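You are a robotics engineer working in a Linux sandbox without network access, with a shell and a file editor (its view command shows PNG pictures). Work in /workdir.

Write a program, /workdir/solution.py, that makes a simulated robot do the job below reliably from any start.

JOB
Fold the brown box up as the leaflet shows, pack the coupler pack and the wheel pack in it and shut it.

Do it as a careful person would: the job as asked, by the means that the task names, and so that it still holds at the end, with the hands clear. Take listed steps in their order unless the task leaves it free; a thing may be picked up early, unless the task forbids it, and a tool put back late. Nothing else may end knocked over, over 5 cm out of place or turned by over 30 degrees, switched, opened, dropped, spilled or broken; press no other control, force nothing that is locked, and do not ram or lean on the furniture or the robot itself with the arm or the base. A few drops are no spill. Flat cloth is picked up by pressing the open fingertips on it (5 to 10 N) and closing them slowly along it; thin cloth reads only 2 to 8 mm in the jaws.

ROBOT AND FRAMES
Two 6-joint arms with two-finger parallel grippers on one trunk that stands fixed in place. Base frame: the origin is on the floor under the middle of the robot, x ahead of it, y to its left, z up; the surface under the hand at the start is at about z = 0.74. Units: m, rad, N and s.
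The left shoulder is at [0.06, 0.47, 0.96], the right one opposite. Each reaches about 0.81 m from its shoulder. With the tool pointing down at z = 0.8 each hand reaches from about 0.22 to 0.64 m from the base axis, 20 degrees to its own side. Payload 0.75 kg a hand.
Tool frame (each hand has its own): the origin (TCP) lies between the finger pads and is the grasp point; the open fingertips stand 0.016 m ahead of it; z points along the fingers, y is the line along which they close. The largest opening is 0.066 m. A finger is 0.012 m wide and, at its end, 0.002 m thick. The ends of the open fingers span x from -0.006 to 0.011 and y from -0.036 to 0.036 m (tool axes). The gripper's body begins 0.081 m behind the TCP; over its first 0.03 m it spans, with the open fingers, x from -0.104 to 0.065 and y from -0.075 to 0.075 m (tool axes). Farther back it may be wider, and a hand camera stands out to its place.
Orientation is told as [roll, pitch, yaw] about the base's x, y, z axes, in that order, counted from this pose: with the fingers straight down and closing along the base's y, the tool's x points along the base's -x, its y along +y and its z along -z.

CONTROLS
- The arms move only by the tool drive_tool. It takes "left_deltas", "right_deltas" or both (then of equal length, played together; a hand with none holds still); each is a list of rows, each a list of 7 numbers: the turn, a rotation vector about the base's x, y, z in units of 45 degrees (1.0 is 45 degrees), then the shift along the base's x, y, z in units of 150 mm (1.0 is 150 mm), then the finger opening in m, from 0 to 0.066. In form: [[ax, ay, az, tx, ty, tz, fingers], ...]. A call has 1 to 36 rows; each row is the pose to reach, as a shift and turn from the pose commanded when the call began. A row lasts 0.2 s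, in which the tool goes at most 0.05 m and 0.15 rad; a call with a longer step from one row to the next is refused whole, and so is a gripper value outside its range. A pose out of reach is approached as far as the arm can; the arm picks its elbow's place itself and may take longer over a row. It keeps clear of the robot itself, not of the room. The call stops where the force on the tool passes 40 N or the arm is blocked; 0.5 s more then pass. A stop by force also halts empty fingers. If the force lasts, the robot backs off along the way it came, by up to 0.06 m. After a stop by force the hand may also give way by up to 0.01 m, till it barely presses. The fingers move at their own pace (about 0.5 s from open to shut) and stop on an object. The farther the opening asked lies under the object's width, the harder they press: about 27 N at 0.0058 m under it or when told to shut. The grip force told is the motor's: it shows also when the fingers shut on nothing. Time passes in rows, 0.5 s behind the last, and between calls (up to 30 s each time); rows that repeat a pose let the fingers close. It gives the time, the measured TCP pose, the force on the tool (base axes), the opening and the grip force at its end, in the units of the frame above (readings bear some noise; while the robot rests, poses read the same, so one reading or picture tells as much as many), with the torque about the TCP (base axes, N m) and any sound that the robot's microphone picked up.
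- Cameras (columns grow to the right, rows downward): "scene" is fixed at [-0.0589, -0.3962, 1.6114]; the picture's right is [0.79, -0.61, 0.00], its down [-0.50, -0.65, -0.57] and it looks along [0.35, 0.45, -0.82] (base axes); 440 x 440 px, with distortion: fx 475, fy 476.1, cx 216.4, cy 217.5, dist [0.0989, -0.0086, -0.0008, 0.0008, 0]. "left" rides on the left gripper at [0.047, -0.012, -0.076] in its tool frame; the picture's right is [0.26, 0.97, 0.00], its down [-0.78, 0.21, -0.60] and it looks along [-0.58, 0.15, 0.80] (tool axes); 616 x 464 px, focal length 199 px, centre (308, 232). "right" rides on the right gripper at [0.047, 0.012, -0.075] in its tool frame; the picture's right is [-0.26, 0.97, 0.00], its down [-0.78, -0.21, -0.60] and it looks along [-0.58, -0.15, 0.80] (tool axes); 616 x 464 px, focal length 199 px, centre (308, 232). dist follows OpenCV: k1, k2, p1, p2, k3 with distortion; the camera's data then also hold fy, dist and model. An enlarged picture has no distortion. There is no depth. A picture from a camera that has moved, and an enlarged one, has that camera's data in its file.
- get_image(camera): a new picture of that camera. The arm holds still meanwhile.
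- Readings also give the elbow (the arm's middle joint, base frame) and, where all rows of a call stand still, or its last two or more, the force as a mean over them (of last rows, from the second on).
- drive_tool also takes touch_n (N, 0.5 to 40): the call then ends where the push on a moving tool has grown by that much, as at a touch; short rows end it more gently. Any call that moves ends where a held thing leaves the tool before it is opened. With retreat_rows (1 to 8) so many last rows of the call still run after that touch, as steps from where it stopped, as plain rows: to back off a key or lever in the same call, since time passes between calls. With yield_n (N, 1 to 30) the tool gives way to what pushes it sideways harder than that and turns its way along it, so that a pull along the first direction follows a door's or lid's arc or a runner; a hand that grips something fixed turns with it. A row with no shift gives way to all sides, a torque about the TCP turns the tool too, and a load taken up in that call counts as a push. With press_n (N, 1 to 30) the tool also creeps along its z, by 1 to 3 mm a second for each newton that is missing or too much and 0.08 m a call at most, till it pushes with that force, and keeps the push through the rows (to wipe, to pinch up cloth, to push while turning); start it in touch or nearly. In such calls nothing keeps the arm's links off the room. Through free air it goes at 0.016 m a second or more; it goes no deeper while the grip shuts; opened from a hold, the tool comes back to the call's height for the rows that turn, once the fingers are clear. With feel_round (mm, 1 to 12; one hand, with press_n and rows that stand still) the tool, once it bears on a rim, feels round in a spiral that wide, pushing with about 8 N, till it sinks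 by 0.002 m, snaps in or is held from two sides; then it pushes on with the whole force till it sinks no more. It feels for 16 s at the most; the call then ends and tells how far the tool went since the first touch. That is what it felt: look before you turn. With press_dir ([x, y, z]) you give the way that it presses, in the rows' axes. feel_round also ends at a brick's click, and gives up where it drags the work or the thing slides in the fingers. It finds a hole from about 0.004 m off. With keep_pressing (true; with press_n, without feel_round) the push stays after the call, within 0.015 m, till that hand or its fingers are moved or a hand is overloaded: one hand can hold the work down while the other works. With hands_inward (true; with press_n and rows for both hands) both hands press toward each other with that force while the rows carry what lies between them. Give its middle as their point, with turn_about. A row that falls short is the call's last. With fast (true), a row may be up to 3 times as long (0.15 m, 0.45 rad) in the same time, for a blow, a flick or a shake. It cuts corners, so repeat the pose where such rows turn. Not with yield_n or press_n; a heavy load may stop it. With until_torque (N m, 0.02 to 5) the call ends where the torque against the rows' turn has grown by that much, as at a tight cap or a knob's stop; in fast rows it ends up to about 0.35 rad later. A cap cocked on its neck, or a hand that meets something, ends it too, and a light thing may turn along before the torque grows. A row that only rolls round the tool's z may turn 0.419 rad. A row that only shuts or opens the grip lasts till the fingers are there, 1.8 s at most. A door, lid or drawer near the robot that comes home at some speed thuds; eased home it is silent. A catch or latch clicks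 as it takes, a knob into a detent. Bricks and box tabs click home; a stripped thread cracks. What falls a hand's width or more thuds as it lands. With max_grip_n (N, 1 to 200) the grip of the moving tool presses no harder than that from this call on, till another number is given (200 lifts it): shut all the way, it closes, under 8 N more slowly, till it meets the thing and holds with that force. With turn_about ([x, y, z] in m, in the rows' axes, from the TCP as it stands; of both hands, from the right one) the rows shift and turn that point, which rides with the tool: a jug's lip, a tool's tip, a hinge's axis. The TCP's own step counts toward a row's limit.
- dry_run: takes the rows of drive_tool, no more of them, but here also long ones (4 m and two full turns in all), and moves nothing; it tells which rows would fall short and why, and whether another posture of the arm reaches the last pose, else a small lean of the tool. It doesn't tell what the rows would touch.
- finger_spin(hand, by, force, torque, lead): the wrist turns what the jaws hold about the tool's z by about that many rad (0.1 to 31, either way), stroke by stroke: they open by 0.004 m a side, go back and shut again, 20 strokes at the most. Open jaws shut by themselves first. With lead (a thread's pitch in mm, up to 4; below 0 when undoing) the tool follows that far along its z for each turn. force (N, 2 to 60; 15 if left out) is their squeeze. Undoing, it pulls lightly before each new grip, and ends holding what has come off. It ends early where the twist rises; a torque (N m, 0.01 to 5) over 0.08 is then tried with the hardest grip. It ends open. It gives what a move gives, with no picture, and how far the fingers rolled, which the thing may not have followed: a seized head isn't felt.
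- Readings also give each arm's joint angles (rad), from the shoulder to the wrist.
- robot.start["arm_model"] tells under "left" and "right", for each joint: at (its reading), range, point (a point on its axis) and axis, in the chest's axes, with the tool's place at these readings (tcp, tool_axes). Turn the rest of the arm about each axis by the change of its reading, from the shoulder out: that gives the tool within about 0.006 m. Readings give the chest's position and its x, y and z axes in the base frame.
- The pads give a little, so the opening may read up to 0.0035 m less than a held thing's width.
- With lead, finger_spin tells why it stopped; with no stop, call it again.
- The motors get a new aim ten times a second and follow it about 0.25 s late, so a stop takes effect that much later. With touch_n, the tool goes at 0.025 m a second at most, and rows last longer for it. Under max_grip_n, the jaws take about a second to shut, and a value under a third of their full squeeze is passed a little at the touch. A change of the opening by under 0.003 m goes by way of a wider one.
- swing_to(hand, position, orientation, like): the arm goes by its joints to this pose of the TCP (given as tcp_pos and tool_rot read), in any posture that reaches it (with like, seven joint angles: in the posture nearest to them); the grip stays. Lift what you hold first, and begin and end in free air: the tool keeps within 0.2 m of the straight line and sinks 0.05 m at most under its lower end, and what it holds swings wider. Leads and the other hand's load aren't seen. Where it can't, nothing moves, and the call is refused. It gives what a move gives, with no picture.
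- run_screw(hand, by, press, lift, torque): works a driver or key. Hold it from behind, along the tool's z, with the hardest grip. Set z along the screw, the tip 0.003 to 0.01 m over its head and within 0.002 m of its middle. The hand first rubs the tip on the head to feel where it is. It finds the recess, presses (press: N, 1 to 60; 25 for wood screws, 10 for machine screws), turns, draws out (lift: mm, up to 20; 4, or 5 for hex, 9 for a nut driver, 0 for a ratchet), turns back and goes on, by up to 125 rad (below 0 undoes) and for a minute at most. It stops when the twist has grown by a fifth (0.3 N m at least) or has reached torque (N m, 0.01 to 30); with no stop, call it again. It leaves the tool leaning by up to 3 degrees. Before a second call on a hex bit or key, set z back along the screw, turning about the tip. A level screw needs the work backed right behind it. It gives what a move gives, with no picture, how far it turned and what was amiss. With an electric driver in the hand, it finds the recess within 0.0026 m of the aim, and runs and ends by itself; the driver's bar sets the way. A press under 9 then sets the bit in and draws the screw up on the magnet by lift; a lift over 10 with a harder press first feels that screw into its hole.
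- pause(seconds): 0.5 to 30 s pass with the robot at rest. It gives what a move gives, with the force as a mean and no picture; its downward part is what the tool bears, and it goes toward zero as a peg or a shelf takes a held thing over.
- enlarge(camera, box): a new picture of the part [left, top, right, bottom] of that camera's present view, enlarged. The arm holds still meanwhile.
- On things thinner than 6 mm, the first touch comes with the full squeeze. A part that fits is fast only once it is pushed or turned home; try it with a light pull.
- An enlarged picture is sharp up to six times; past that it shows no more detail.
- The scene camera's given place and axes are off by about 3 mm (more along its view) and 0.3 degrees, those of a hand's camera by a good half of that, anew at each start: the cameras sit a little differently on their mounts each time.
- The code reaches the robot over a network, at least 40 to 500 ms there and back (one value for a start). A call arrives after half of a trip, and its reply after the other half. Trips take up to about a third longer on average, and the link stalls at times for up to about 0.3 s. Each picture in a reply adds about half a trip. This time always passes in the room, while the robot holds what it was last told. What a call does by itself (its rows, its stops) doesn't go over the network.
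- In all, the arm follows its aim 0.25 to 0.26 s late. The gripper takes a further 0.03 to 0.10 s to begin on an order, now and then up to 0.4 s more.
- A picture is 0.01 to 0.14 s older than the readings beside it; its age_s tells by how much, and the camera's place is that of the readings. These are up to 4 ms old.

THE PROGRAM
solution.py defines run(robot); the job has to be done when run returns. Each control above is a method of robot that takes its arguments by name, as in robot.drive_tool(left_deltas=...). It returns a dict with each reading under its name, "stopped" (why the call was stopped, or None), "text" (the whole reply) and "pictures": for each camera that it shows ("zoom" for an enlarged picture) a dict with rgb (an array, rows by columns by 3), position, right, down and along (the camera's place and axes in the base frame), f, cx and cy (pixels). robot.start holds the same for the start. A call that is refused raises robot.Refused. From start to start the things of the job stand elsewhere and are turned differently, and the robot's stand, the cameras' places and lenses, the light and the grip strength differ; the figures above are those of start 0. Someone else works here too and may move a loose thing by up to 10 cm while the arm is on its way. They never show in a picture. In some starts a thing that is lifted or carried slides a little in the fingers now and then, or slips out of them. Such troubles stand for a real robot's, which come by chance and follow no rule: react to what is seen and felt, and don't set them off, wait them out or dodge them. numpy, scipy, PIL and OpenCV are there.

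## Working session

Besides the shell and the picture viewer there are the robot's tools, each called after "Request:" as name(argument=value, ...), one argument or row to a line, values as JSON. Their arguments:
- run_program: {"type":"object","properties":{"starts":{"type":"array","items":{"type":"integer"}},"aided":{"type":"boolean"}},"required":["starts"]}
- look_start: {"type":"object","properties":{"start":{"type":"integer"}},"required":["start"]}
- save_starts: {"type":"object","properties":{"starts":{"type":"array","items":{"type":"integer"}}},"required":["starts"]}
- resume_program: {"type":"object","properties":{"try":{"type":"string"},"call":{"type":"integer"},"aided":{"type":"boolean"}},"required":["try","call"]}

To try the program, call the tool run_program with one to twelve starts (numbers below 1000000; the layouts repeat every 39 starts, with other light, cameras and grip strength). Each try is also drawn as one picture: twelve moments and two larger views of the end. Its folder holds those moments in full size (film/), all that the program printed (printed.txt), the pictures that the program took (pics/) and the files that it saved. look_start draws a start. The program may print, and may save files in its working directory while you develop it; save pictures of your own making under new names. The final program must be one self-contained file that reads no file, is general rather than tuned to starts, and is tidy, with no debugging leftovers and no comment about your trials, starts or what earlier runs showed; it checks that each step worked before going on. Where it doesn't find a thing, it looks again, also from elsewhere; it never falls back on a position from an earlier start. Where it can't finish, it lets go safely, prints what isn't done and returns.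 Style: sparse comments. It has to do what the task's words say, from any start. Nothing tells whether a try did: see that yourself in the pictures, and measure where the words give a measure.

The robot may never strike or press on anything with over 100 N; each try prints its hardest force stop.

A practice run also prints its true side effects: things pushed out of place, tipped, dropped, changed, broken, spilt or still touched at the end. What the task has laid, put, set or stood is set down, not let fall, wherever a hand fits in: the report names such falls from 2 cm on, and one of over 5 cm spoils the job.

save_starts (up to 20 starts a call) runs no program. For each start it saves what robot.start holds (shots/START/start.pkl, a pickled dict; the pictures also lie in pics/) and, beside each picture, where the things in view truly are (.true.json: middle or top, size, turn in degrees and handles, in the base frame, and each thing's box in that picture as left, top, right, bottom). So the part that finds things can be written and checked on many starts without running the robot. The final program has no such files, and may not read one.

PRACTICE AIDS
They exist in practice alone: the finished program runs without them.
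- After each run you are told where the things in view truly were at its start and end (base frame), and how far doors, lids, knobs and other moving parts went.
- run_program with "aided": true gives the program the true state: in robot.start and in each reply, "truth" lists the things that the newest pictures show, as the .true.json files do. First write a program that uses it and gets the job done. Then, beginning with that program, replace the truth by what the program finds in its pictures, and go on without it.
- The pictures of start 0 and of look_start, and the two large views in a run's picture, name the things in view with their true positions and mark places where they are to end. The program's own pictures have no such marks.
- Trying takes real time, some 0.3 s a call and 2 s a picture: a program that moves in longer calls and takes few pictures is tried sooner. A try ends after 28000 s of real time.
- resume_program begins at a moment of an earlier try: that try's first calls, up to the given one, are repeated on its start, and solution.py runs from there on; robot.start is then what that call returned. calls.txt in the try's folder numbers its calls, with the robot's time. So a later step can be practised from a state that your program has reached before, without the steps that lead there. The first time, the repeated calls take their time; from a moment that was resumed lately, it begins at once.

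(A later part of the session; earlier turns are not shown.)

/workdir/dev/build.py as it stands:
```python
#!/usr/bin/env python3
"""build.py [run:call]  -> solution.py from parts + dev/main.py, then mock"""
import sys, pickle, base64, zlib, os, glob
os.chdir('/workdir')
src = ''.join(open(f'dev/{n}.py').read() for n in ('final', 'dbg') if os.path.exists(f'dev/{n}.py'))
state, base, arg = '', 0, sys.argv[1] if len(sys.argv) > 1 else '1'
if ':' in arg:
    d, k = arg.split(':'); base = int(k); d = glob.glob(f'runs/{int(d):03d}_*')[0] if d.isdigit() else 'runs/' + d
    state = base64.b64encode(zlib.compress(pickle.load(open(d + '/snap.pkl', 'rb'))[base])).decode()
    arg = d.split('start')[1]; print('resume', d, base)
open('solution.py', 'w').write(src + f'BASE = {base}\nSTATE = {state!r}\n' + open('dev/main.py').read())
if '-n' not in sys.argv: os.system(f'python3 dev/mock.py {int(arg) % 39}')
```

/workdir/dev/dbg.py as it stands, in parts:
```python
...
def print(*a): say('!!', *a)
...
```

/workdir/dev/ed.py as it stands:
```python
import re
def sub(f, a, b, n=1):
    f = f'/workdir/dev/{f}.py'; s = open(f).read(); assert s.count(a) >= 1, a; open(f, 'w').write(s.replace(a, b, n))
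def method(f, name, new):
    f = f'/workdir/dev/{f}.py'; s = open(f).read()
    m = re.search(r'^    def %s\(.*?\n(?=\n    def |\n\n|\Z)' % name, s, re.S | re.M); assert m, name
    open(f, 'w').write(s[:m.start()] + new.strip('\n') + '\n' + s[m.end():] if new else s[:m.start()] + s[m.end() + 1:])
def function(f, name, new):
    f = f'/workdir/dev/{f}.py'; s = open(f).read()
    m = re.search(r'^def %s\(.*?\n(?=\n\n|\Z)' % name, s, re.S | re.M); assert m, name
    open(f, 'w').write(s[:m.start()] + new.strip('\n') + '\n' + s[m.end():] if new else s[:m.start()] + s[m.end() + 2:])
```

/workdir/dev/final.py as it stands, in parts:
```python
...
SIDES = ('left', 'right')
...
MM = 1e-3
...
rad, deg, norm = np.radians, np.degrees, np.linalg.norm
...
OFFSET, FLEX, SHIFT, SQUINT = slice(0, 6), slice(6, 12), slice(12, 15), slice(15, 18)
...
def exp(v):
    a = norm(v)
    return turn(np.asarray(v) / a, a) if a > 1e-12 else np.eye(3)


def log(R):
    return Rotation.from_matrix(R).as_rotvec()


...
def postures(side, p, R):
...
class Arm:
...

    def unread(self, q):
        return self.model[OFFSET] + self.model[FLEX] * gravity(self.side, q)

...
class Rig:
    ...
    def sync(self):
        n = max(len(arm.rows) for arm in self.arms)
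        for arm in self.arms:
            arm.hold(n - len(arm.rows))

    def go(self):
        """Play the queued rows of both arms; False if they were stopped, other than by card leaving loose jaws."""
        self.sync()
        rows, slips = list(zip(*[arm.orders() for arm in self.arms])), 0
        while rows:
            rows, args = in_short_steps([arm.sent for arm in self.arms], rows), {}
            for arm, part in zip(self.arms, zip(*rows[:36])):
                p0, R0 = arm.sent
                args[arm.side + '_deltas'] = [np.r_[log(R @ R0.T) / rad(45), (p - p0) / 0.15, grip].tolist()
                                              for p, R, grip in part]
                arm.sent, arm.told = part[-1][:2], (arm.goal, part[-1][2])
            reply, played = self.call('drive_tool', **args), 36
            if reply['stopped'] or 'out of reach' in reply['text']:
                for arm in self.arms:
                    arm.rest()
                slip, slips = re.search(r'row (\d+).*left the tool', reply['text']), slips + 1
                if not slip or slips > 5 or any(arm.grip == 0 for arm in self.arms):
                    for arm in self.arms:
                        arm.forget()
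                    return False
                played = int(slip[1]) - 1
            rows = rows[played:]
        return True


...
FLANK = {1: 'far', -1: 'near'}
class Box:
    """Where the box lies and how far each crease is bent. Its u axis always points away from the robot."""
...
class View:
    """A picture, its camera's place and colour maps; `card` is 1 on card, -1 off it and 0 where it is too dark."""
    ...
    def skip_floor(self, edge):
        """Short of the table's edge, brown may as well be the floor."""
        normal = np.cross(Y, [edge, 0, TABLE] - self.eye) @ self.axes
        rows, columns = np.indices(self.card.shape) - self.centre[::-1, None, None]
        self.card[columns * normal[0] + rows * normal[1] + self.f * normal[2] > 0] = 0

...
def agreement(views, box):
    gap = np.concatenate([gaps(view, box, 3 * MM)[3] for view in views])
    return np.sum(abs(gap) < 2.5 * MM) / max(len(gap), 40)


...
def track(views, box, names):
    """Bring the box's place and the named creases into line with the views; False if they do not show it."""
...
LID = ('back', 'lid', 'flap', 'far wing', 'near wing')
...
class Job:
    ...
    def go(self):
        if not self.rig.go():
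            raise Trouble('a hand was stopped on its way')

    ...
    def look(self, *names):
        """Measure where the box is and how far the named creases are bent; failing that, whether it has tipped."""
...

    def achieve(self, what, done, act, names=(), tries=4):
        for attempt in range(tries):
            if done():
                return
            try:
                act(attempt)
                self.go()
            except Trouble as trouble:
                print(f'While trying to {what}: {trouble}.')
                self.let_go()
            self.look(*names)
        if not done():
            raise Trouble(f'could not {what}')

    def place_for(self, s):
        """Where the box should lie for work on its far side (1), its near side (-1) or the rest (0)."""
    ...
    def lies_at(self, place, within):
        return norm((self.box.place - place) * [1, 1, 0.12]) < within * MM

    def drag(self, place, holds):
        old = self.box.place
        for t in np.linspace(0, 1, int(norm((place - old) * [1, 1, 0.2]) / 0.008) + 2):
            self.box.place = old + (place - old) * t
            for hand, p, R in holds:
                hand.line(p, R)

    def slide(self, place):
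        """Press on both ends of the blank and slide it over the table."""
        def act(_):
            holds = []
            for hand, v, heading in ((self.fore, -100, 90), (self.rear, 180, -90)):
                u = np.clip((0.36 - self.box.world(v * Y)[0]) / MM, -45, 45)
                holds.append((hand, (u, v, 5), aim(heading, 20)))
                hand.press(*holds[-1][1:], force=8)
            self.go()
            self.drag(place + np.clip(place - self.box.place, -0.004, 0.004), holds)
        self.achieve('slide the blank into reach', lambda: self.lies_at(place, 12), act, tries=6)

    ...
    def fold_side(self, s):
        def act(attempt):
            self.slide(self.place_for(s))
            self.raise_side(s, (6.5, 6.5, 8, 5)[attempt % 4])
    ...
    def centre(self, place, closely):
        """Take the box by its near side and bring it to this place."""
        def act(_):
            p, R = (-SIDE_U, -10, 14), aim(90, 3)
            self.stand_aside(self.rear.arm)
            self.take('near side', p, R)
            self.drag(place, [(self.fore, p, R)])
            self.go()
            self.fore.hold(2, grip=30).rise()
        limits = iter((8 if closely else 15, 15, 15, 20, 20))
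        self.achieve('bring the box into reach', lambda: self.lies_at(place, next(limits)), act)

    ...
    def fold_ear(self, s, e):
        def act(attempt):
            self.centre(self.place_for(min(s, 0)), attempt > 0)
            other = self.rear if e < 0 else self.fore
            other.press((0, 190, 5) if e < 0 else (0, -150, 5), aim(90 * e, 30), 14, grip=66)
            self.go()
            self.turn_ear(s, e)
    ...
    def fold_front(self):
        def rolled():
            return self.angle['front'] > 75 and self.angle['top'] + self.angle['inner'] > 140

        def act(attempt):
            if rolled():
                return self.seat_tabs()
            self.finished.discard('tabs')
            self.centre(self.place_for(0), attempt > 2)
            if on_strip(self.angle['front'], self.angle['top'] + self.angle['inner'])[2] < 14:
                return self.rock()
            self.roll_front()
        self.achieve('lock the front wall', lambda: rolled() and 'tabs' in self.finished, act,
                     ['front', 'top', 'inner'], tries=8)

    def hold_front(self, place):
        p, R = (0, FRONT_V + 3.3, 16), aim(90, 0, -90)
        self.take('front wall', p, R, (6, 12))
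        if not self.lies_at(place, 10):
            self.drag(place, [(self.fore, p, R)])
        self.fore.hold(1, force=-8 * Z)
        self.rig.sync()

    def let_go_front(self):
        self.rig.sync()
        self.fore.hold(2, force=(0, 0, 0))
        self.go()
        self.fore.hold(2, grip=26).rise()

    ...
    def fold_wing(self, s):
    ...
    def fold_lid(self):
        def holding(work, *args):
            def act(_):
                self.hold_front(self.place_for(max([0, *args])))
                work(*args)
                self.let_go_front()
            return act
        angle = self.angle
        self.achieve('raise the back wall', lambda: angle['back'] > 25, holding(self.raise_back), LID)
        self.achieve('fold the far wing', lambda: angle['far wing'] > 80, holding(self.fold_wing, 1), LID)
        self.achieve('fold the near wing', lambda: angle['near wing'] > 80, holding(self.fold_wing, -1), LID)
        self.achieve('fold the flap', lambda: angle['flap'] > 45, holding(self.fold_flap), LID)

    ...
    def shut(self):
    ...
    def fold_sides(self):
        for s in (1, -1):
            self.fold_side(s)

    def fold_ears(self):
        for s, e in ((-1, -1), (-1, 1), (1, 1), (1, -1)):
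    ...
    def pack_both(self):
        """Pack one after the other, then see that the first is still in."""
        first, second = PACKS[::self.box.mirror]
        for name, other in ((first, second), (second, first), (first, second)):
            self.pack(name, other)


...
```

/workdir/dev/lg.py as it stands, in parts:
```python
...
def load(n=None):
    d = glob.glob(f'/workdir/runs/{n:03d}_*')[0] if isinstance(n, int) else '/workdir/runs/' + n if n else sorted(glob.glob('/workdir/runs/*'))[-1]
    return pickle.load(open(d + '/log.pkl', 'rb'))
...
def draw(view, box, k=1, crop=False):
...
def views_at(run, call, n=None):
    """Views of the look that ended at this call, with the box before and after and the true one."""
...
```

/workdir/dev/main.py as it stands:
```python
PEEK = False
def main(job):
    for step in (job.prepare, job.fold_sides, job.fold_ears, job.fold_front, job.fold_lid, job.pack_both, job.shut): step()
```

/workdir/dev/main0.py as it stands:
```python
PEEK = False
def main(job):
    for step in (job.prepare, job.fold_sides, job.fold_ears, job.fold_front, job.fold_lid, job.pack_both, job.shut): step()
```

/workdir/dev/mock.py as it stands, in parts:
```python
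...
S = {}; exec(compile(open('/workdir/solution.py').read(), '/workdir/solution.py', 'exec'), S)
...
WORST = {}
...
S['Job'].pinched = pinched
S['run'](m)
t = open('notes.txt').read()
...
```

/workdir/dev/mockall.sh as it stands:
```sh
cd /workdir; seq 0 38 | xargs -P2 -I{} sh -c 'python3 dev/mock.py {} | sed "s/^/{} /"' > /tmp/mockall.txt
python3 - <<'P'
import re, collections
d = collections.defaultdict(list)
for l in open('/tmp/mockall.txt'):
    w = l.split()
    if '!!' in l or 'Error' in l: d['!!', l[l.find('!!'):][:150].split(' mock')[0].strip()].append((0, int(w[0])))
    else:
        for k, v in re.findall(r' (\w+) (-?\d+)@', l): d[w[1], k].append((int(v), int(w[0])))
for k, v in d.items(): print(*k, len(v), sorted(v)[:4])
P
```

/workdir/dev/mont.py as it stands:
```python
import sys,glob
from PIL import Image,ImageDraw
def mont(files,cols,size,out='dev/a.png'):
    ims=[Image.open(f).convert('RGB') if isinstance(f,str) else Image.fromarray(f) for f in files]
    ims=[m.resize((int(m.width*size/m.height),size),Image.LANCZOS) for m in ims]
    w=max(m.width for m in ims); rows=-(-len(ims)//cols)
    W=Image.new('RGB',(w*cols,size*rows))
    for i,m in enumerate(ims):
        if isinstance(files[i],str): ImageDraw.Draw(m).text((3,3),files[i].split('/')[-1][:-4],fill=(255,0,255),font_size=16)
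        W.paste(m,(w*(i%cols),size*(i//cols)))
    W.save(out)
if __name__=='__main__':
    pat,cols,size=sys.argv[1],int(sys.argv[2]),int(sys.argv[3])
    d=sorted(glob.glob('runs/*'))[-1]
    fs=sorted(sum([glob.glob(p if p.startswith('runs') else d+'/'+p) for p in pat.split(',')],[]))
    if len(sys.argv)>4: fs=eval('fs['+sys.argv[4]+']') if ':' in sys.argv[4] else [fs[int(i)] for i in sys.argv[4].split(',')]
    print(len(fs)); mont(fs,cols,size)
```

Request:
resume_program(
  try="066_start1019",
  call=197,
  aided=true,
)

```text
start 1019: the program ran to its end; ended at 627 s after 3 calls; force stops 0; side effects: spares box front is still touched; spares box inner is still touched; spares box left dust is still touched; spares box lid is still touched; spares box flap is still touched; picture: runs/068_start1019/film.png
truly, at the start (base frame, m): brown box middle [0.347, -0.109, 0.741], turned -38.0 degrees; coupler pack middle [0.477, 0.218, 0.748], turned 138.0 degrees; brown box inside top [0.348, -0.108, 0.743], turned -38.0 degrees; wheel pack middle [0.537, -0.302, 0.748], turned 141.0 degrees; brown box right front ear middle [0.385, -0.259, 0.741], turned to -0.0 degrees (shut 90.0, open 0.0); brown box right side middle [0.444, -0.184, 0.741], turned to 0.0 degrees (shut 90.0, open 0.0); brown box left lid wing middle [0.373, 0.107, 0.741], turned to 0.0 degrees (shut 90.0, open 0.0); brown box left back ear middle [0.308, 0.04, 0.741], turned to 0.0 degrees (shut 90.0, open 0.0); brown box wall top middle [0.271, -0.207, 0.741], turned to -0.0 degrees (shut 90.0, open 0.0); brown box front wall middle [0.289, -0.184, 0.741], turned to -0.0 degrees (shut 90.0, open 0.0); brown box inner wall middle [0.254, -0.229, 0.741], turned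 to -0.0 degrees (shut 90.0, open 0.0); brown box lid middle [0.459, 0.037, 0.741], turned to -0.0 degrees (shut 90.0, open 0.0); brown box back wall middle [0.405, -0.034, 0.741], turned to -0.0 degrees (shut 90.0, open 0.0); brown box left side middle [0.25, -0.034, 0.741], turned to 0.0 degrees (shut 90.0, open 0.0); brown box right back ear middle [0.501, -0.109, 0.741], turned to 0.0 degrees (shut 90.0, open 0.0); brown box lid flap middle [0.511, 0.104, 0.741], turned to 0.0 degrees (shut 90.0, open 0.0)
truly, at the end (base frame, m): brown box middle [0.372, -0.018, 0.742], turned -4.0 degrees; coupler pack middle [0.476, 0.348, 0.748], turned 53.0 degrees; brown box inside top [0.372, -0.016, 0.743], turned -4.0 degrees; wheel pack middle [0.537, -0.302, 0.748], turned 141.0 degrees; brown box inner wall middle [0.367, -0.081, 0.767], turned to 90.9 degrees (shut 90.0, open 0.0); brown box front wall middle [0.367, -0.087, 0.767], turned to 89.8 degrees (shut 90.0, open 0.0); brown box wall top middle [0.367, -0.084, 0.793], turned to 89.7 degrees (shut 90.0, open 0.0); brown box left lid wing middle [0.308, 0.146, 0.821], turned to 142.6 degrees (shut 90.0, open 0.0); brown box right front ear middle [0.434, -0.089, 0.767], turned to 89.6 degrees (shut 90.0, open 0.0); brown box left front ear middle [0.3, -0.079, 0.767], turned to 89.6 degrees (shut 90.0, open 0.0); brown box lid flap middle [0.391, 0.219, 0.845], turned to -13.2 degrees (shut 90.0, open 0.0); brown box lid middle [0.385, 0.142, 0.809], turned to -17.5 degrees (shut 90.0, open 0.0); brown box right side middle [0.468, -0.026, 0.767], turned to 90.0 degrees (shut 90.0, open 0.0); brown box left side middle [0.276, -0.011, 0.767], turned to 90.0 degrees (shut 90.0, open 0.0); brown box right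 back ear middle [0.445, 0.043, 0.767], turned to 88.4 degrees (shut 90.0, open 0.0); brown box left back ear middle [0.31, 0.053, 0.767], turned to 88.3 degrees (shut 90.0, open 0.0)
truly, parts that move: brown box right front ear turns from 90 (shut) to 0 (open) degrees: -0 at the start, -58.2 to 143.4 on the way, 89.6 at the end; brown box right side turns from 90 (shut) to 0 (open) degrees: 0 at the start, 0 to 155 on the way, 90 at the end; brown box left lid wing turns from 90 (shut) to 0 (open) degrees: 0 at the start, 0 to 142.6 on the way, 142.6 at the end; brown box left back ear turns from 90 (shut) to 0 (open) degrees: 0 at the start, -62.6 to 149.9 on the way, 88.3 at the end; brown box wall top turns from 90 (shut) to 0 (open) degrees: -0 at the start, -0.1 to 97.2 on the way, 89.7 at the end; brown box front wall turns from 90 (shut) to 0 (open) degrees: -0 at the start, -4.3 to 90.6 on the way, 89.8 at the end; brown box inner wall turns from 90 (shut) to 0 (open) degrees: -0 at the start, -0 to 109.4 on the way, 90.9 at the end; brown box lid turns from 90 (shut) to 0 (open) degrees: -0 at the start, -17.5 to 5.1 on the way, -17.5 at the end
None 0.0059 0.0084 [-7.6, 6.9, 1.5] [0.3132, 0.18, 0.8436] [0.478, 0.476, 0.0, 1.913, 0.864, 1.19, 2.433]
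```

```bash
cd /workdir && cp dev/final.py solution.py; ls runs/068*/pics; python3 dev/mont.py 'pics/*.png' 3 420 '-3:'
```

```text
242_left.json
242_left.png
243_right.json
243_right.png
244_zoom.json
244_zoom.png
3
```

View /workdir/dev/a.png

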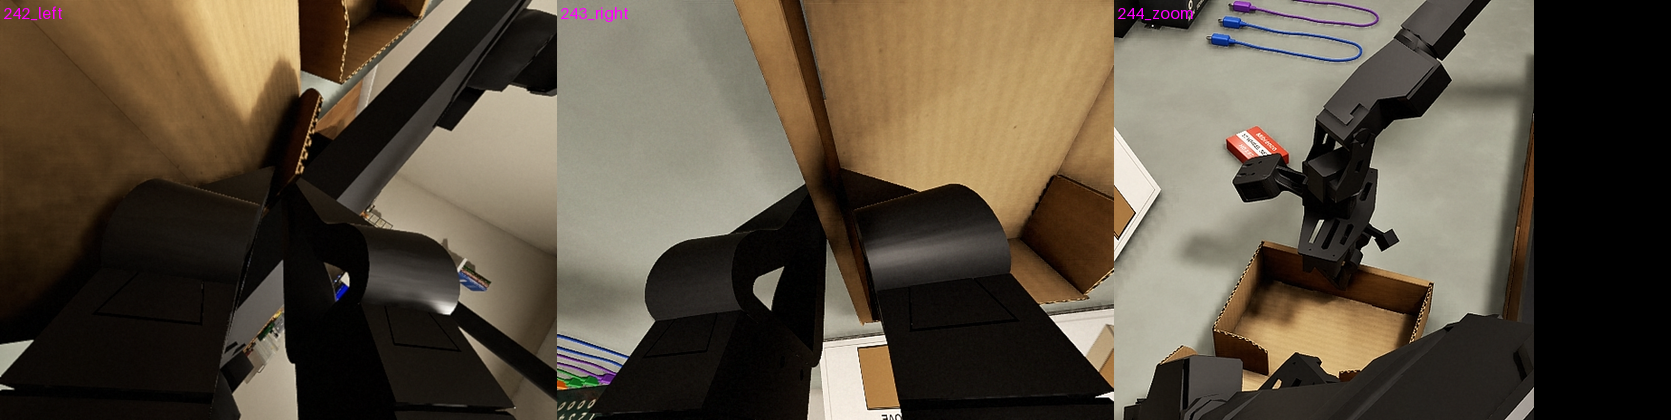

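```bash
cd /workdir/dev && PYTHONPATH=.:$PYTHONPATH python3 - <<'P'
from lg import *
for d in sorted(glob.glob('/workdir/runs/05[78]_*') + glob.glob('/workdir/runs/06[37]_*')):
    r = os.path.basename(d); L = load(r); K = pickle.load(open(d + '/looks.pkl', 'rb'))
    ks = [k for k, e in enumerate(L) if e[0] == 'pause' and e[1]['seconds'] == 6][-2:]
    out = []
    for k, w in zip(ks, ('far wing', 'near wing')):
        b = [l for l in K if l[0] <= k][-1]; a = [l for l in K if l[0] > k][0]
        side = 'left' if b[5] > 0 else 'right'
        e, t = b[4][1], b[6][1]
        out.append(f"b{e['back']:.0f}({t['back']:.0f}) l{e['lid']:.0f}({t['lid']:.0f}) f{e['flap']:.0f} w{L[k][2][side + '_width'] * 1000:.1f} -> {a[4][1][w]:.0f}({a[6][1][w]:.0f})")
    print(r[9:], ' | '.join(out), (L[k][2]['left_tcp_pos'], L[k][2]['left_joint angles'], b[6][0] * [1000, 1000, 57.3]) if '1019' in r else '')
P
```

```text
401 b38(38) l0(0) f1 w3.6 -> 90(90) | b38(38) l-1(-2) f-6 w3.6 -> 91(90) 
402 b39(39) l-0(0) f0 w3.8 -> 89(89) | b38(39) l0(-2) f-6 w2.6 -> 92(91) 
403 b39(38) l-0(0) f1 w3.5 -> 90(89) | b40(38) l-3(-2) f-6 w2.9 -> 91(90) 
404 b39(39) l-0(0) f1 w3.2 -> 90(90) | b41(39) l-4(-2) f-6 w2.5 -> 92(91) 
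407 b39(39) l-0(0) f1 w3.4 -> 90(90) | b38(38) l-1(-2) f-9 w2.8 -> 92(91) 
409 b40(40) l0(0) f1 w2.9 -> 92(90) | b39(39) l-1(-2) f-2 w2.9 -> 91(90) 
410 b39(40) l0(0) f2 w3.0 -> 92(91) | b39(39) l-1(-2) f-4 w2.9 -> 92(91) 
411 b39(39) l0(0) f1 w2.9 -> 92(91) | b38(39) l-1(-2) f-3 w2.7 -> 92(91) 
406 b38(39) l1(0) f2 w3.0 -> 91(90) | b38(39) l1(-2) f-5 w2.7 -> 90(90) 
413 b39(39) l0(0) f1 w3.5 -> 90(90) | b38(38) l-1(-2) f-7 w3.0 -> 92(91) 
414 b40(40) l-0(0) f0 w3.1 -> 92(90) | b39(39) l-2(-2) f-5 w2.9 -> 92(91) 
415 b38(38) l-0(0) f1 w4.0 -> 89(88) | b39(38) l-2(-2) f-8 w2.9 -> 93(91) 
416 b40(39) l-1(0) f-1 w3.1 -> 91(91) | b40(40) l-2(-2) f-4 w2.6 -> 92(91) 
417 b40(39) l-0(0) f0 w3.2 -> 91(90) | b39(39) l-1(-2) f-6 w2.6 -> 92(91) 
418 b40(40) l0(0) f-0 w2.9 -> 91(90) | b38(39) l-1(-2) f-4 w2.6 -> 92(91) 
420 b42(39) l-3(0) f-1 w3.9 -> 89(88) | b38(39) l-0(-2) f-8 w2.5 -> 90(91) 
405 b39(39) l0(0) f1 w3.2 -> 92(90) | b38(38) l-1(-2) f-0 w3.0 -> 91(90) 
412 b40(38) l-1(0) f-2 w3.5 -> 91(90) | b40(38) l-3(-2) f-10 w2.9 -> 92(91) 
427 b40(39) l-0(0) f1 w2.8 -> 92(91) | b39(39) l-2(-2) f-4 w2.5 -> 92(91) 
428 b38(39) l1(0) f0 w2.9 -> 92(90) | b38(38) l-1(-2) f-5 w2.9 -> 92(90) 
1019 b39(39) l-0(0) f0 w2.8 -> 93(91) | b38(38) l-2(-2) f-3 w2.8 -> 92(91) ([0.3167, 0.1841, 0.8433], [0.449, 0.483, 0.0, 1.93, 0.908, 1.194, 2.382], array([358.5, -14.1,   0.3]))
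1025 b40(40) l0(0) f-0 w3.5 -> 90(89) | b39(40) l-1(-2) f-6 w2.7 -> 92(91) 
```

```bash
cd /workdir/dev && PYTHONPATH=.:$PYTHONPATH python3 - <<'P'
from lg import *
LEAF = pickle.load(open('leaf.pkl', 'rb'))
for d in sorted(glob.glob('/workdir/runs/05[78]_*') + glob.glob('/workdir/runs/06[37]_*')):
    r = os.path.basename(d); L = load(r); K = pickle.load(open(d + '/looks.pkl', 'rb'))
    ks = [k for k, e in enumerate(L) if e[0] == 'pause' and e[1]['seconds'] == 6][-2:]
    i0 = max(i for i, l in enumerate(K) if l[0] <= ks[0]) - 1
    j = Job.__new__(Job); j.box = Box(0, 0, 0, K[0][5]); j.leaflet = LEAF[int(r[9:]) % 39]; j.edge = 0.2
    out = []
    for i, s in zip(range(i0, i0 + 4), (0, 1, 0, 0)):
        b, a = K[i][4][0], K[i + 1][4][0]; j.box.place = b
        to = j.place_for(s); dr = not j.lies_at(to, 10); to = to if dr else b
        e = (a - to) * [1000, 1000, 57.3]; mv = (to - b) * [1000, 1000, 57.3]
        out.append((f"drag {mv[0]:3.0f} {mv[2]:4.1f}" if dr else ' ' * 13) + f" e {e[0]:3.0f} {e[2]:4.1f} ={e[0] - e[2] * 3.3 * K[0][5]:3.0f}")
    print(r[9:], ' | '.join(out))
P
```

```text
401 drag   1  1.8 e   2 -0.0 =  2 | drag  -8  2.9 e  -2  0.1 = -2 | drag   8 -2.9 e   1  0.1 =  0 |               e  -0 -0.4 =  1
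402               e   3 -0.5 =  5 | drag  -5  3.4 e   1  0.1 =  1 |               e   0  0.1 = -0 | drag   5 -3.1 e   2  0.2 =  1
403               e   2 -0.4 =  3 | drag -13  5.1 e   2  0.1 =  1 |               e   0 -0.0 =  0 | drag   4 -3.0 e   0  0.1 = -0
404               e  -0 -0.1 =  0 | drag -12  5.6 e   2  0.2 =  2 |               e   1 -0.1 =  1 |               e  -1  0.2 = -2
407               e   1 -0.2 =  2 | drag  -9  4.7 e  -1  0.8 = -3 | drag   7 -3.6 e   1  0.3 = -0 |               e  -0  0.0 = -1
409               e   1  0.3 = -0 |               e   1  0.0 =  1 | drag  -3 -0.9 e   0 -0.0 =  0 |               e  -1  0.8 = -3
410               e   1  0.3 = -0 | drag  -7  1.6 e   0  0.5 = -2 |               e   0 -0.2 =  1 |               e  -1  0.5 = -3
411               e   1  0.0 =  1 |               e   0  0.1 =  0 |               e  -1  0.3 = -2 | drag   3 -1.9 e   1  0.2 = -0
406               e  -1 -0.1 = -1 | drag  -7  5.1 e   2  0.1 =  2 |               e  -1  0.2 = -2 |               e  -1  0.4 = -2
413               e  -0  0.1 = -0 | drag  -6  4.0 e  -1  0.4 = -2 |               e  -1  0.0 = -1 | drag   7 -3.3 e  -0  0.9 = -3
414               e  -0  0.0 = -0 | drag  -8  3.5 e   1  0.1 =  1 |               e   0 -0.1 =  1 |               e  -1  0.6 = -3
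415 drag   4  1.8 e   1 -0.5 =  3 | drag  -7  3.4 e   1  0.7 = -1 |               e   0 -0.0 =  0 | drag   5 -3.6 e  -0  0.3 = -1
416 drag -10  3.4 e  -1  0.0 = -1 |               e   1  0.0 =  1 |               e  -1  0.2 = -2 |               e  -0  0.3 = -1
417               e  -0  0.0 = -0 | drag  -4  2.6 e   0  0.0 =  0 |               e  -0  0.3 = -1 |               e  -1  0.4 = -3
418               e  -0  0.4 = -1 | drag  -7  3.1 e   1  0.3 = -0 |               e  -1 -0.0 = -1 |               e  -1  0.4 = -2
420               e   1 -0.6 =  3 | drag  -8  8.0 e   0 -0.1 =  1 |               e  -0  0.0 = -0 |               e  -1  0.2 = -2
405               e   3  0.1 =  3 | drag -39  2.6 e   1 -0.0 =  1 | drag  35 -2.8 e  -0  0.1 = -1 |               e  -2  0.7 = -4
412               e   2 -0.4 =  1 | drag -12 -5.4 e   1 -0.3 = -0 |               e  -1  0.1 = -1 |               e  -1 -0.4 = -2
427               e   0  0.2 = -1 | drag  -5  4.2 e   0  0.4 = -1 |               e  -0  0.1 = -1 | drag   6 -3.4 e  -8  4.2 =-22
428               e  -0  0.2 = -1 | drag  -8  3.4 e   1 -0.2 =  1 |               e  -1  0.0 = -1 |               e  -1  0.8 = -4
1019               e  -1  0.2 = -1 | drag  -9  3.9 e  -1  0.3 = -2 | drag   7 -3.1 e   1  0.5 = -0 |               e  -1  0.3 = -2
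1025               e   0 -0.6 =  2 | drag  -5  3.5 e   2  0.0 =  2 |               e  -1  0.4 = -2 |               e   1 -0.3 =  2
```

```bash
cd /workdir/dev && PYTHONPATH=.:$PYTHONPATH python3 - <<'P'
from lg import *
from PIL import Image
V, names, b0, b1, bt = views_at('067_start1019', 194)
def re(n):
    out = []
    for k, v in enumerate(V[:2]):
        f = f'/workdir/runs/066_start1019/pics/{n + k}_{v.arm.side}'
        j = json.load(open(f + '.json')); j['rgb'] = np.array(Image.open(f + '.png').convert('RGB'))
        C = exp(log(np.c_[j['right'], j['down'], j['along']])); R = C @ v.given[1].T; p = np.array(j['position']) - R @ v.given[0]
        v.arm.q = postures(v.arm.side, p, R)[0]; w = View(j, v.arm); w.skip_floor(0.21); out.append(w)
    return out
b = b0; b.place = np.array([.368, -.014, -.05]); ims = []
for n, upd in ((221, {}), (234, {'far wing': 90}), (245, {}), (256, {'flap': 66}), (294, {}), (306, dict(back=89, lid=91, flap=88)), (320, {})):
    b.angle.update(upd); W = re(n); ok = track(W, b, LID)
    print(n, ok, b.place * [1000, 1000, 57.3], [round(b.angle[k]) for k in LID], round(agreement(W, b), 2))
    if n in (234, 306): ims += [draw(w, b, 2, True) for w in W]
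mont(ims, 4, 400, '/workdir/dev/a.png')
P
```

```text
221 True [370.3 -13.2  -4.5] [41, -1, 1, -1, -2] 0.89
234 True [362.1  -8.2   0.9] [40, -2, -7, 90, 0] 0.89
245 True [370.1 -14.1  -2.6] [38, -6, -12, 90, 84] 0.91
256 True [368.6 -13.9  -2. ] [32, -4, 72, 90, 85] 0.93
294 True [368.7 -14.9  -2.2] [31, -4, 71, 90, 84] 0.94
306 True [ 370.9 -106.2   -1.6] [30, 39, 57, 84, 79] 0.84
320 True [367.1  -8.7  -3.7] [15, 43, 51, 88, 83] 0.77
```

View /workdir/dev/a.png

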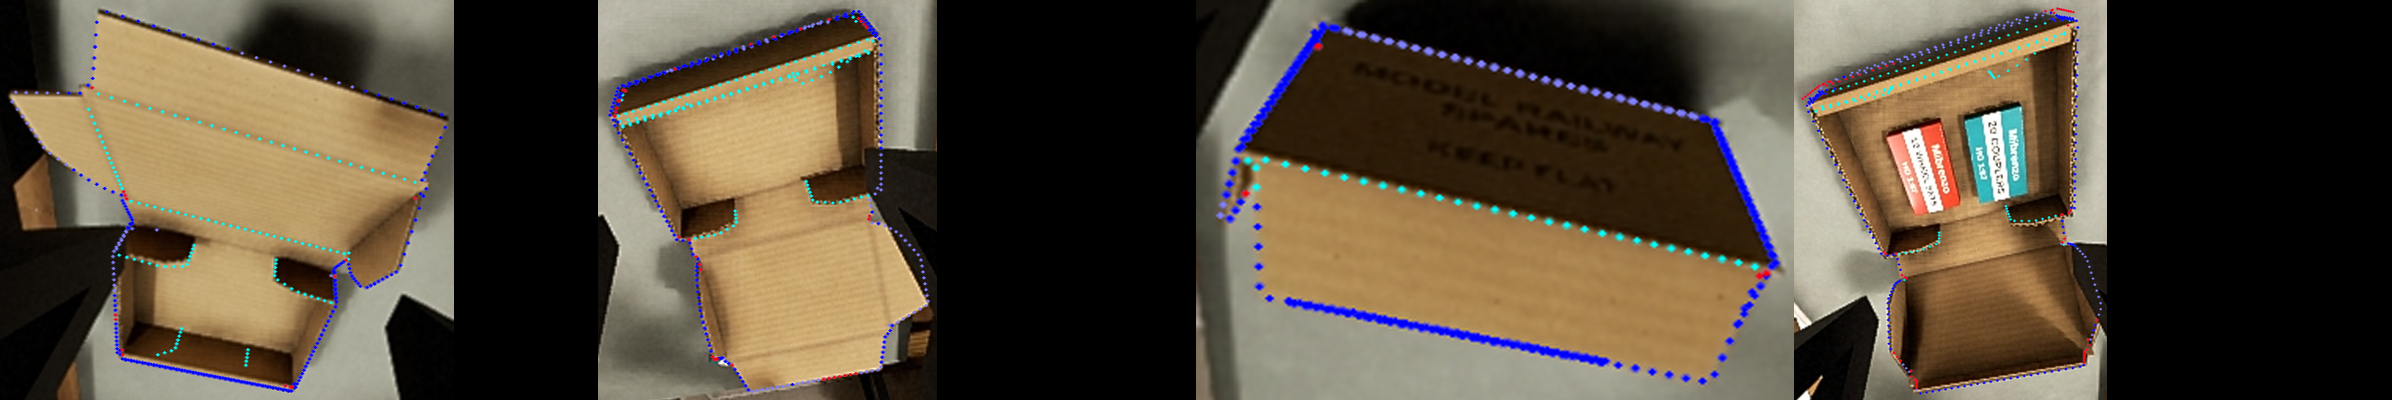

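```bash
cd /workdir && python3 dev/build.py 11 -n && sed -e "s/^S\['run'\](m)/exec(open('\/workdir\/dev\/margin.py').read()); S['run'](m); show()/" dev/mock.py > dev/mock2.py && cat > dev/margin.py <<'P'
M = {}
add = S['Arm'].add
def add2(self, q):
    st = [f.name for f in S['traceback'].extract_stack() if f.filename.endswith('solution.py')]
    who = [n for n in st if n in vars(S['Job']) and n not in ('achieve', 'go', 'picture', 'prepare', 'fold_sides', 'fold_ears', 'pack_both', 'fold_lid')]
    if not np.array_equal(q, self.goal):
        w = S['chain'](self.side, q)[2][4]; d = w - S['shoulder'](self.side); n = d / np.linalg.norm(d); b = S['JOB'][0].box
        g = np.r_[n[:2], np.cross(np.r_[w[:2] - b.place[:2], 0], n)[2] / 0.12]
        k = '/'.join(dict.fromkeys(who[-2:])) + ' ' + self.side[0]
        m = 598 - 1000 * np.linalg.norm(d)
        j = np.minimum(q - S['LOW'], S['HIGH'] - q); j[2] = S['HIGH'][2] - q[2]
        o = M.setdefault(k, [999, 0, 9, 0])
        if m < o[0]: o[:2] = m, g
        if j.min() < o[2]: o[2:] = j.min(), j.argmin()
    add(self, q)
S['Arm'].add = add2
def show():
    for k, o in M.items():
        if o[0] < 45 or o[2] < 0.2: sys.stdout.write(f'{k:40} margin {o[0]:.0f} g {o[1].round(2).tolist()} |g| {np.linalg.norm(o[1]):.2f} joint {o[3]} {o[2]:.2f}\n')
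    WORST.clear()
P
python3 dev/mock2.py 11; python3 dev/mock2.py 16 | grep -i "ear\|side"; cp dev/final.py solution.py; cd dev;  PYTHONPATH=.:$PYTHONPATH python3 - <<'P'
from lg import *
A = np.array([[load(os.path.basename(d))[-1][3][s]['model'][SHIFT] * 1000 for s in SIDES] for d in sorted(glob.glob('/workdir/runs/05[78]_*') + glob.glob('/workdir/runs/06[37]_*'))])
print(A.mean(0), A.std(0), A[-1])
P
```

```text
look/view_from l                         margin 35 g [0.67, -0.72, -0.86] |g| 1.30 joint 1 0.36
fold_side/raise_side r                   margin 21 g [0.77, 0.63, 1.39] |g| 1.71 joint 1 0.13
fold_ear/turn_ear r                      margin 31 g [0.68, 0.73, 0.72] |g| 1.23 joint 1 0.23
fold_ear/turn_ear l                      margin 4 g [0.66, -0.75, -0.72] |g| 1.23 joint 1 0.07
carry r                                  margin 11 g [0.59, 0.8, 0.2] |g| 1.01 joint 1 0.11
pack/stand_aside r                       margin 0 g [0.57, 0.78, 0.19] |g| 0.99 joint 1 0.23
pack/stand_aside l                       margin 20 g [0.47, -0.81, 0.19] |g| 0.96 joint 1 0.43

 mock 616 s
fold_side/raise_side l                   margin 31 g [0.8, -0.6, -1.19] |g| 1.55 joint 1 0.15
fold_side/raise_side r                   margin 17 g [0.77, 0.63, 1.39] |g| 1.71 joint 1 0.11
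fold_ear/turn_ear r                      margin 31 g [0.68, 0.73, 0.72] |g| 1.23 joint 1 0.23
fold_ear/turn_ear l                      margin 4 g [0.66, -0.75, -0.72] |g| 1.23 joint 1 0.07
pack/stand_aside r                       margin 0 g [0.57, 0.78, 0.19] |g| 0.99 joint 1 0.23
pack/stand_aside l                       margin 20 g [0.47, -0.81, 0.19] |g| 0.96 joint 1 0.43
[[ 0.4 -2.   0.1]
 [-0.4  2.  -0.6]] [[1.6 1.5 0.6]
 [1.6 1.5 0.5]] [[ 3.3 -0.7  0.5]
 [-3.3  0.7 -0.3]]
```

```bash
cd /workdir/dev && PYTHONPATH=.:$PYTHONPATH python3 - <<'P'
from ed import *
F = 'final'
sub(F, '''other than by card leaving loose jaws."""
        self.sync()
''', '''other than by card shifting in the jaws."""
        self.sync()
        carrying = any(arm.carries() for arm in self.arms)
''')
sub(F, "slips > 5 or any(arm.grip == 0 for arm in self.arms):", "slips > 5 or carrying:")
sub(F, '''    def unread(self, q):
''', '''    def carries(self):
        return self.told[1] == 0 and self.width > 12 * MM

    def unread(self, q):
''')
sub(F, "def achieve(self, what, done, act, names=(), tries=4):", "def achieve(self, what, done, act, names=(), tries=6):")
sub(F, ", act, tries=6)", ", act)", 9)
sub(F, "['front', 'top', 'inner'], tries=8)", "['front', 'top', 'inner'], tries=12)")
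sub(F, '''        limits = iter((8 if closely else 15, 15, 15, 20, 20))
        self.achieve('bring the box into reach', lambda: self.lies_at(place, next(limits)), act)''',
'''        limits = iter((8 if closely else 15, 15, 15))
        self.achieve('bring the box into reach', lambda: self.lies_at(place, next(limits, 20)), act)''')
method(F, 'place_for', '''
    def place_for(self, s, y=-0.01):
        """Where the box should lie for work on its far side (1), its near side (-1) or the rest (0)."""
        m = self.box.mirror
        at_front, at_floor, at_lid = np.interp(m * np.array([-0.12, 0, 0.2]), self.leaflet[:, 1], self.leaflet[:, 0])
        if s > 0:
            x, yaw = min(0.362, at_front - 0.19, at_floor - 0.19), 0
        elif s < 0:
            x = max(0.404, self.edge + 0.172)
            yaw = np.clip((x + 0.14 - at_lid) / 0.19, 0, 0.2)
        else:
            x, yaw = np.clip(min(at_floor, at_lid) - 0.18, 0.362, 0.368), -0.05
        return np.array([x, m * y, m * yaw])
''')
sub(F, "            self.drag(place + np.clip(place - self.box.place, -0.004, 0.004), holds)",
       "            lag = np.array([0.004, 0.004, 0.025])\n            self.drag(place + np.clip(place - self.box.place, -lag, lag), holds)")
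sub(F, "self.slide(self.place_for(s))", "self.slide(self.place_for(s, -0.025 if s > 0 else -0.01))")
sub(F, "self.centre(self.place_for(min(s, 0)), attempt > 0)", "self.centre(self.place_for(s, 0 if s > 0 else -0.01), attempt > 0)")
sub(F, '''        self.achieve('fold the far wing', lambda: angle['far wing'] > 80, holding(self.fold_wing, 1), LID)
        self.achieve('fold the near wing', lambda: angle['near wing'] > 80, holding(self.fold_wing, -1), LID)
''', '''        for s in (1, -1):
            name, limits = FLANK[s] + ' wing', iter((87, 85) if angle['flap'] < 45 else ())
            self.achieve('fold the ' + name, lambda: angle[name] > next(limits, 80), holding(self.fold_wing, s), LID)
''')
P
cd /workdir; python3 dev/build.py 11 -n; python3 dev/mock2.py 11; sh dev/mockall.sh; cp dev/final.py /tmp/new.py; cp dev/bak1/final_066.py dev/final.py; python3 dev/build.py 11 -n; echo OLD; sh dev/mockall.sh; cp /tmp/new.py dev/final.py
```

```text
fold_side/raise_side r                   margin 35 g [0.79, 0.61, 1.39] |g| 1.71 joint 1 0.20
fold_ear/turn_ear r                      margin 23 g [0.66, 0.75, 0.72] |g| 1.23 joint 1 0.19
fold_ear/turn_ear l                      margin 19 g [0.66, -0.75, -0.73] |g| 1.24 joint 1 0.17
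rock/take r                              margin 44 g [0.67, 0.73, 0.79] |g| 1.26 joint 1 0.29
fold_front/rock r                        margin 44 g [0.67, 0.73, 0.79] |g| 1.26 joint 1 0.29
carry r                                  margin 11 g [0.59, 0.8, 0.2] |g| 1.01 joint 1 0.11
pack/stand_aside r                       margin 0 g [0.57, 0.78, 0.19] |g| 0.99 joint 1 0.23
pack/stand_aside l                       margin 20 g [0.47, -0.81, 0.19] |g| 0.96 joint 1 0.43

 mock 614 s
fold_sides/fold_side/raise_side:943 hands 39 [(-6, 0), (-6, 1), (-6, 2), (-6, 3)]
fold_ears/fold_ear/centre:970 platform 39 [(-35, 15), (-23, 0), (-14, 9), (-3, 1)]
fold_ears/fold_ear/centre:867 platform 39 [(-35, 15), (-23, 0), (-14, 9), (-3, 1)]
fold_lid/raise_back:1145 hands 39 [(-4, 0), (-4, 1), (-4, 2), (-4, 3)]
fold_lid/let_go_front:1116 hands 39 [(-4, 0), (-4, 1), (-4, 2), (-4, 3)]
fold_front/centre/take:959 platform 3 [(-35, 15), (-23, 0), (-14, 9)]
fold_front/centre/take:961 platform 3 [(-35, 15), (-23, 0), (-14, 9)]
fold_front/centre:970 platform 3 [(-35, 15), (-23, 0), (-14, 9)]
fold_sides/fold_side/slide:906 sing 1 [(-4, 5)]
fold_sides/fold_side/slide:867 sing 1 [(-4, 5)]
fold_front/centre:867 platform 2 [(-4, 9), (-4, 15)]
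fold_lid/fold_wing:1159 platform 2 [(-1, 9), (-1, 15)]
fold_sides/fold_side/raise_side:928 leaf 1 [(-2, 15)]
fold_sides/fold_side/slide:867 leaf 1 [(-1, 15)]
fold_lid/fold_wing:1159 sing 1 [(-2, 15)]
fold_lid/let_go_front:1116 sing 1 [(-2, 15)]
pack_both/pack:867 stretch 1 [(-1, 35)]
OLD
fold_sides/fold_side/raise_side:936 hands 39 [(-6, 0), (-6, 1), (-6, 2), (-6, 3)]
fold_lid/raise_back:1138 hands 39 [(-4, 0), (-4, 1), (-4, 2), (-4, 3)]
fold_lid/let_go_front:1109 hands 39 [(-4, 0), (-4, 1), (-4, 2), (-4, 3)]
fold_sides/fold_side/slide:900 sing 1 [(-4, 5)]
fold_sides/fold_side/slide:863 sing 1 [(-4, 5)]
fold_ears/fold_ear/centre:963 platform 3 [(-4, 9), (-4, 15), (-3, 35)]
fold_ears/fold_ear/centre:863 platform 3 [(-4, 9), (-4, 15), (-3, 35)]
fold_lid/fold_wing:1152 platform 2 [(-1, 9), (-1, 15)]
fold_sides/fold_side/raise_side:921 leaf 1 [(-1, 15)]
fold_ears/fold_ear/turn_ear:982 leaf 1 [(-9, 15)]
fold_ears/fold_ear/turn_ear:984 leaf 1 [(-3, 15)]
fold_ears/fold_ear/turn_ear:987 leaf 1 [(-3, 15)]
fold_lid/fold_wing:1152 sing 1 [(-2, 15)]
fold_lid/let_go_front:1109 sing 1 [(-2, 15)]
pack_both/pack:863 stretch 1 [(-1, 35)]
```

```bash
cd /workdir/dev && PYTHONPATH=.:$PYTHONPATH python3 - <<'P'
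from ed import *
sub('final', "self.centre(self.place_for(s, 0 if s > 0 else -0.01), attempt > 0)", "self.centre(self.place_for(0, 0.002) if s > 0 else self.place_for(s), attempt > 0)")
P
cd /workdir; python3 dev/build.py 11 -n; python3 dev/mock2.py 11; sh dev/mockall.sh; cat > dev/main.py <<'P'
PEEK = False
def main(job):
    job.look(*LID)
    for s in (1, -1):
        job.hold_front(job.place_for(max(s, 0))); job.fold_wing(s); job.let_go_front(); job.go(); job.look(*LID); say('## wings', [round(job.angle[n]) for n in LID])
    job.fold_lid(); job.pack_both(); job.shut()
P
python3 dev/build.py 067_start1019:215 -n
```

```text
look/view_from l                         margin 44 g [0.68, -0.7, -0.87] |g| 1.31 joint 1 0.37
fold_side/raise_side r                   margin 35 g [0.79, 0.61, 1.39] |g| 1.71 joint 1 0.20
fold_ear/turn_ear r                      margin 22 g [0.67, 0.74, 0.73] |g| 1.24 joint 1 0.19
fold_ear/turn_ear l                      margin 13 g [0.67, -0.74, -0.72] |g| 1.23 joint 1 0.13
rock/take r                              margin 43 g [0.67, 0.72, 0.79] |g| 1.26 joint 1 0.28
fold_front/rock r                        margin 43 g [0.67, 0.72, 0.79] |g| 1.26 joint 1 0.28
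carry r                                  margin 11 g [0.59, 0.8, 0.2] |g| 1.01 joint 1 0.11
pack/stand_aside r                       margin 0 g [0.57, 0.78, 0.19] |g| 0.99 joint 1 0.23
pack/stand_aside l                       margin 20 g [0.47, -0.81, 0.19] |g| 0.96 joint 1 0.43

 mock 614 s
fold_sides/fold_side/raise_side:943 hands 39 [(-6, 0), (-6, 1), (-6, 2), (-6, 3)]
fold_lid/raise_back:1145 hands 39 [(-4, 0), (-4, 1), (-4, 2), (-4, 3)]
fold_lid/let_go_front:1116 hands 39 [(-4, 0), (-4, 1), (-4, 2), (-4, 3)]
fold_sides/fold_side/slide:906 sing 1 [(-4, 5)]
fold_sides/fold_side/slide:867 sing 1 [(-4, 5)]
fold_ears/fold_ear/centre:970 platform 3 [(-4, 9), (-4, 15), (-3, 35)]
fold_ears/fold_ear/centre:867 platform 3 [(-4, 9), (-4, 15), (-3, 35)]
fold_lid/fold_wing:1159 platform 2 [(-1, 9), (-1, 15)]
fold_sides/fold_side/raise_side:928 leaf 1 [(-2, 15)]
fold_sides/fold_side/slide:867 leaf 1 [(-1, 15)]
fold_ears/fold_ear/turn_ear:989 leaf 1 [(-10, 15)]
fold_ears/fold_ear/turn_ear:991 leaf 1 [(-3, 15)]
fold_ears/fold_ear/turn_ear:994 leaf 1 [(-3, 15)]
fold_lid/fold_wing:1159 sing 1 [(-2, 15)]
fold_lid/let_go_front:1116 sing 1 [(-2, 15)]
pack_both/pack:867 stretch 1 [(-1, 35)]
resume runs/067_start1019 215
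```

Request:
resume_program(
  try="067_start1019",
  call=215,
  aided=true,
)

```text
start 1019: the program ran to its end; ended at 932 s after 80 calls; force stops 0; side effects: none; picture: runs/069_start1019/film.png
truly, at the start (base frame, m): brown box middle [0.347, -0.109, 0.741], turned -38.0 degrees; coupler pack middle [0.477, 0.218, 0.748], turned 138.0 degrees; brown box inside top [0.348, -0.108, 0.743], turned -38.0 degrees; wheel pack middle [0.537, -0.302, 0.748], turned 141.0 degrees; brown box right front ear middle [0.385, -0.259, 0.741], turned to -0.0 degrees (shut 90.0, open 0.0); brown box right side middle [0.444, -0.184, 0.741], turned to 0.0 degrees (shut 90.0, open 0.0); brown box left lid wing middle [0.373, 0.107, 0.741], turned to 0.0 degrees (shut 90.0, open 0.0); brown box left back ear middle [0.308, 0.04, 0.741], turned to 0.0 degrees (shut 90.0, open 0.0); brown box wall top middle [0.271, -0.207, 0.741], turned to -0.0 degrees (shut 90.0, open 0.0); brown box front wall middle [0.289, -0.184, 0.741], turned to -0.0 degrees (shut 90.0, open 0.0); brown box inner wall middle [0.254, -0.229, 0.741], turned to -0.0 degrees (shut 90.0, open 0.0); brown box lid middle [0.459, 0.037, 0.741], turned to -0.0 degrees (shut 90.0, open 0.0); brown box back wall middle [0.405, -0.034, 0.741], turned to -0.0 degrees (shut 90.0, open 0.0); brown box left side middle [0.25, -0.034, 0.741], turned to 0.0 degrees (shut 90.0, open 0.0); brown box right back ear middle [0.501, -0.109, 0.741], turned to 0.0 degrees (shut 90.0, open 0.0); brown box lid flap middle [0.511, 0.104, 0.741], turned to 0.0 degrees (shut 90.0, open 0.0)
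truly, at the end (base frame, m): brown box wall top middle [0.361, -0.081, 0.793], turned to 89.0 degrees (shut 90.0, open 0.0); brown box front wall middle [0.361, -0.085, 0.767], turned to 89.4 degrees (shut 90.0, open 0.0); brown box lid flap middle [0.362, -0.073, 0.769], turned to 86.2 degrees (shut 90.0, open 0.0); brown box inner wall middle [0.361, -0.078, 0.768], turned to 90.2 degrees (shut 90.0, open 0.0); brown box lid middle [0.365, -0.008, 0.791], turned to 93.5 degrees (shut 90.0, open 0.0); brown box left lid wing middle [0.273, -0.006, 0.772], turned to 90.8 degrees (shut 90.0, open 0.0); brown box left side middle [0.268, -0.01, 0.767], turned to 89.9 degrees (shut 90.0, open 0.0); brown box right side middle [0.461, -0.02, 0.767], turned to 89.9 degrees (shut 90.0, open 0.0); brown box back wall middle [0.368, 0.055, 0.767], turned to 87.6 degrees (shut 90.0, open 0.0); box leaflet middle [0.735, 0.008, 0.873], turned -92.0 degrees
truly, parts that move: brown box right front ear turns from 90 (shut) to 0 (open) degrees: -0 at the start, -68 to 142.1 on the way, 89.6 at the end; brown box right side turns from 90 (shut) to 0 (open) degrees: 0 at the start, 0 to 157.9 on the way, 89.9 at the end; brown box left lid wing turns from 90 (shut) to 0 (open) degrees: 0 at the start, 0 to 153.9 on the way, 90.8 at the end; brown box left back ear turns from 90 (shut) to 0 (open) degrees: 0 at the start, -64.8 to 151.3 on the way, 89.5 at the end; brown box wall top turns from 90 (shut) to 0 (open) degrees: -0 at the start, -0.1 to 97.4 on the way, 89 at the end; brown box front wall turns from 90 (shut) to 0 (open) degrees: -0 at the start, -6.1 to 90.5 on the way, 89.4 at the end; brown box inner wall turns from 90 (shut) to 0 (open) degrees: -0 at the start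, -0 to 109.2 on the way, 90.2 at the end; brown box lid turns from 90 (shut) to 0 (open) degrees: -0 at the start, -7.6 to 93.9 on the way, 93.5 at the end
```

```bash
cd /workdir && cp dev/final.py solution.py; grep "!!\|##" runs/069_start1019/notes.txt | cut -c1-150
```

```text
## look 218 t678 at 369 -13 -2.4 err 2.4 0.9 0.1 q0.90/2 fs=91 ns=88 ffe=97(90) nfe=106(90) fbe=85 nbe=92 front=91 top=53(89) inner=135(90) back=34 fw
## look 228 t722 at 371 -18 -1.9 err 2.6 0.9 0.1 q0.91/2
## wings [34, -1, -3, 93, 92]
## look 238 t765 at 370 -20 -1.9 err 2.8 0.6 0.1 q0.89/2
## wings [34, -1, -8, 93, 92]
## look 248 t803 at 370 -11 -2.8 err 2.8 0.6 0.0 q0.94/2 back=28 flap=73(68)
## look 266 t844 at 368 -11 -2.9 err 2.9 0.8 0.1 q0.94/2
## look 284 t888 at 367 -11 -3.0 err 2.6 0.8 -0.0 q0.93/2
## look 295 t930 at 367 -15 -3.1 err 2.7 -0.3 -0.1 q0.91/2 back=89 lid=87(94) fw=82(91) nw=81(91) flap=91(86)
## DONE
```

```bash
cd /workdir && cp dev/main0.py dev/main.py; cp dev/final.py solution.py; cp dev/final.py dev/bak1/final_070.py; python3 -c "import solution"; awk 'length > 120' solution.py
```

```text
(no output)
```

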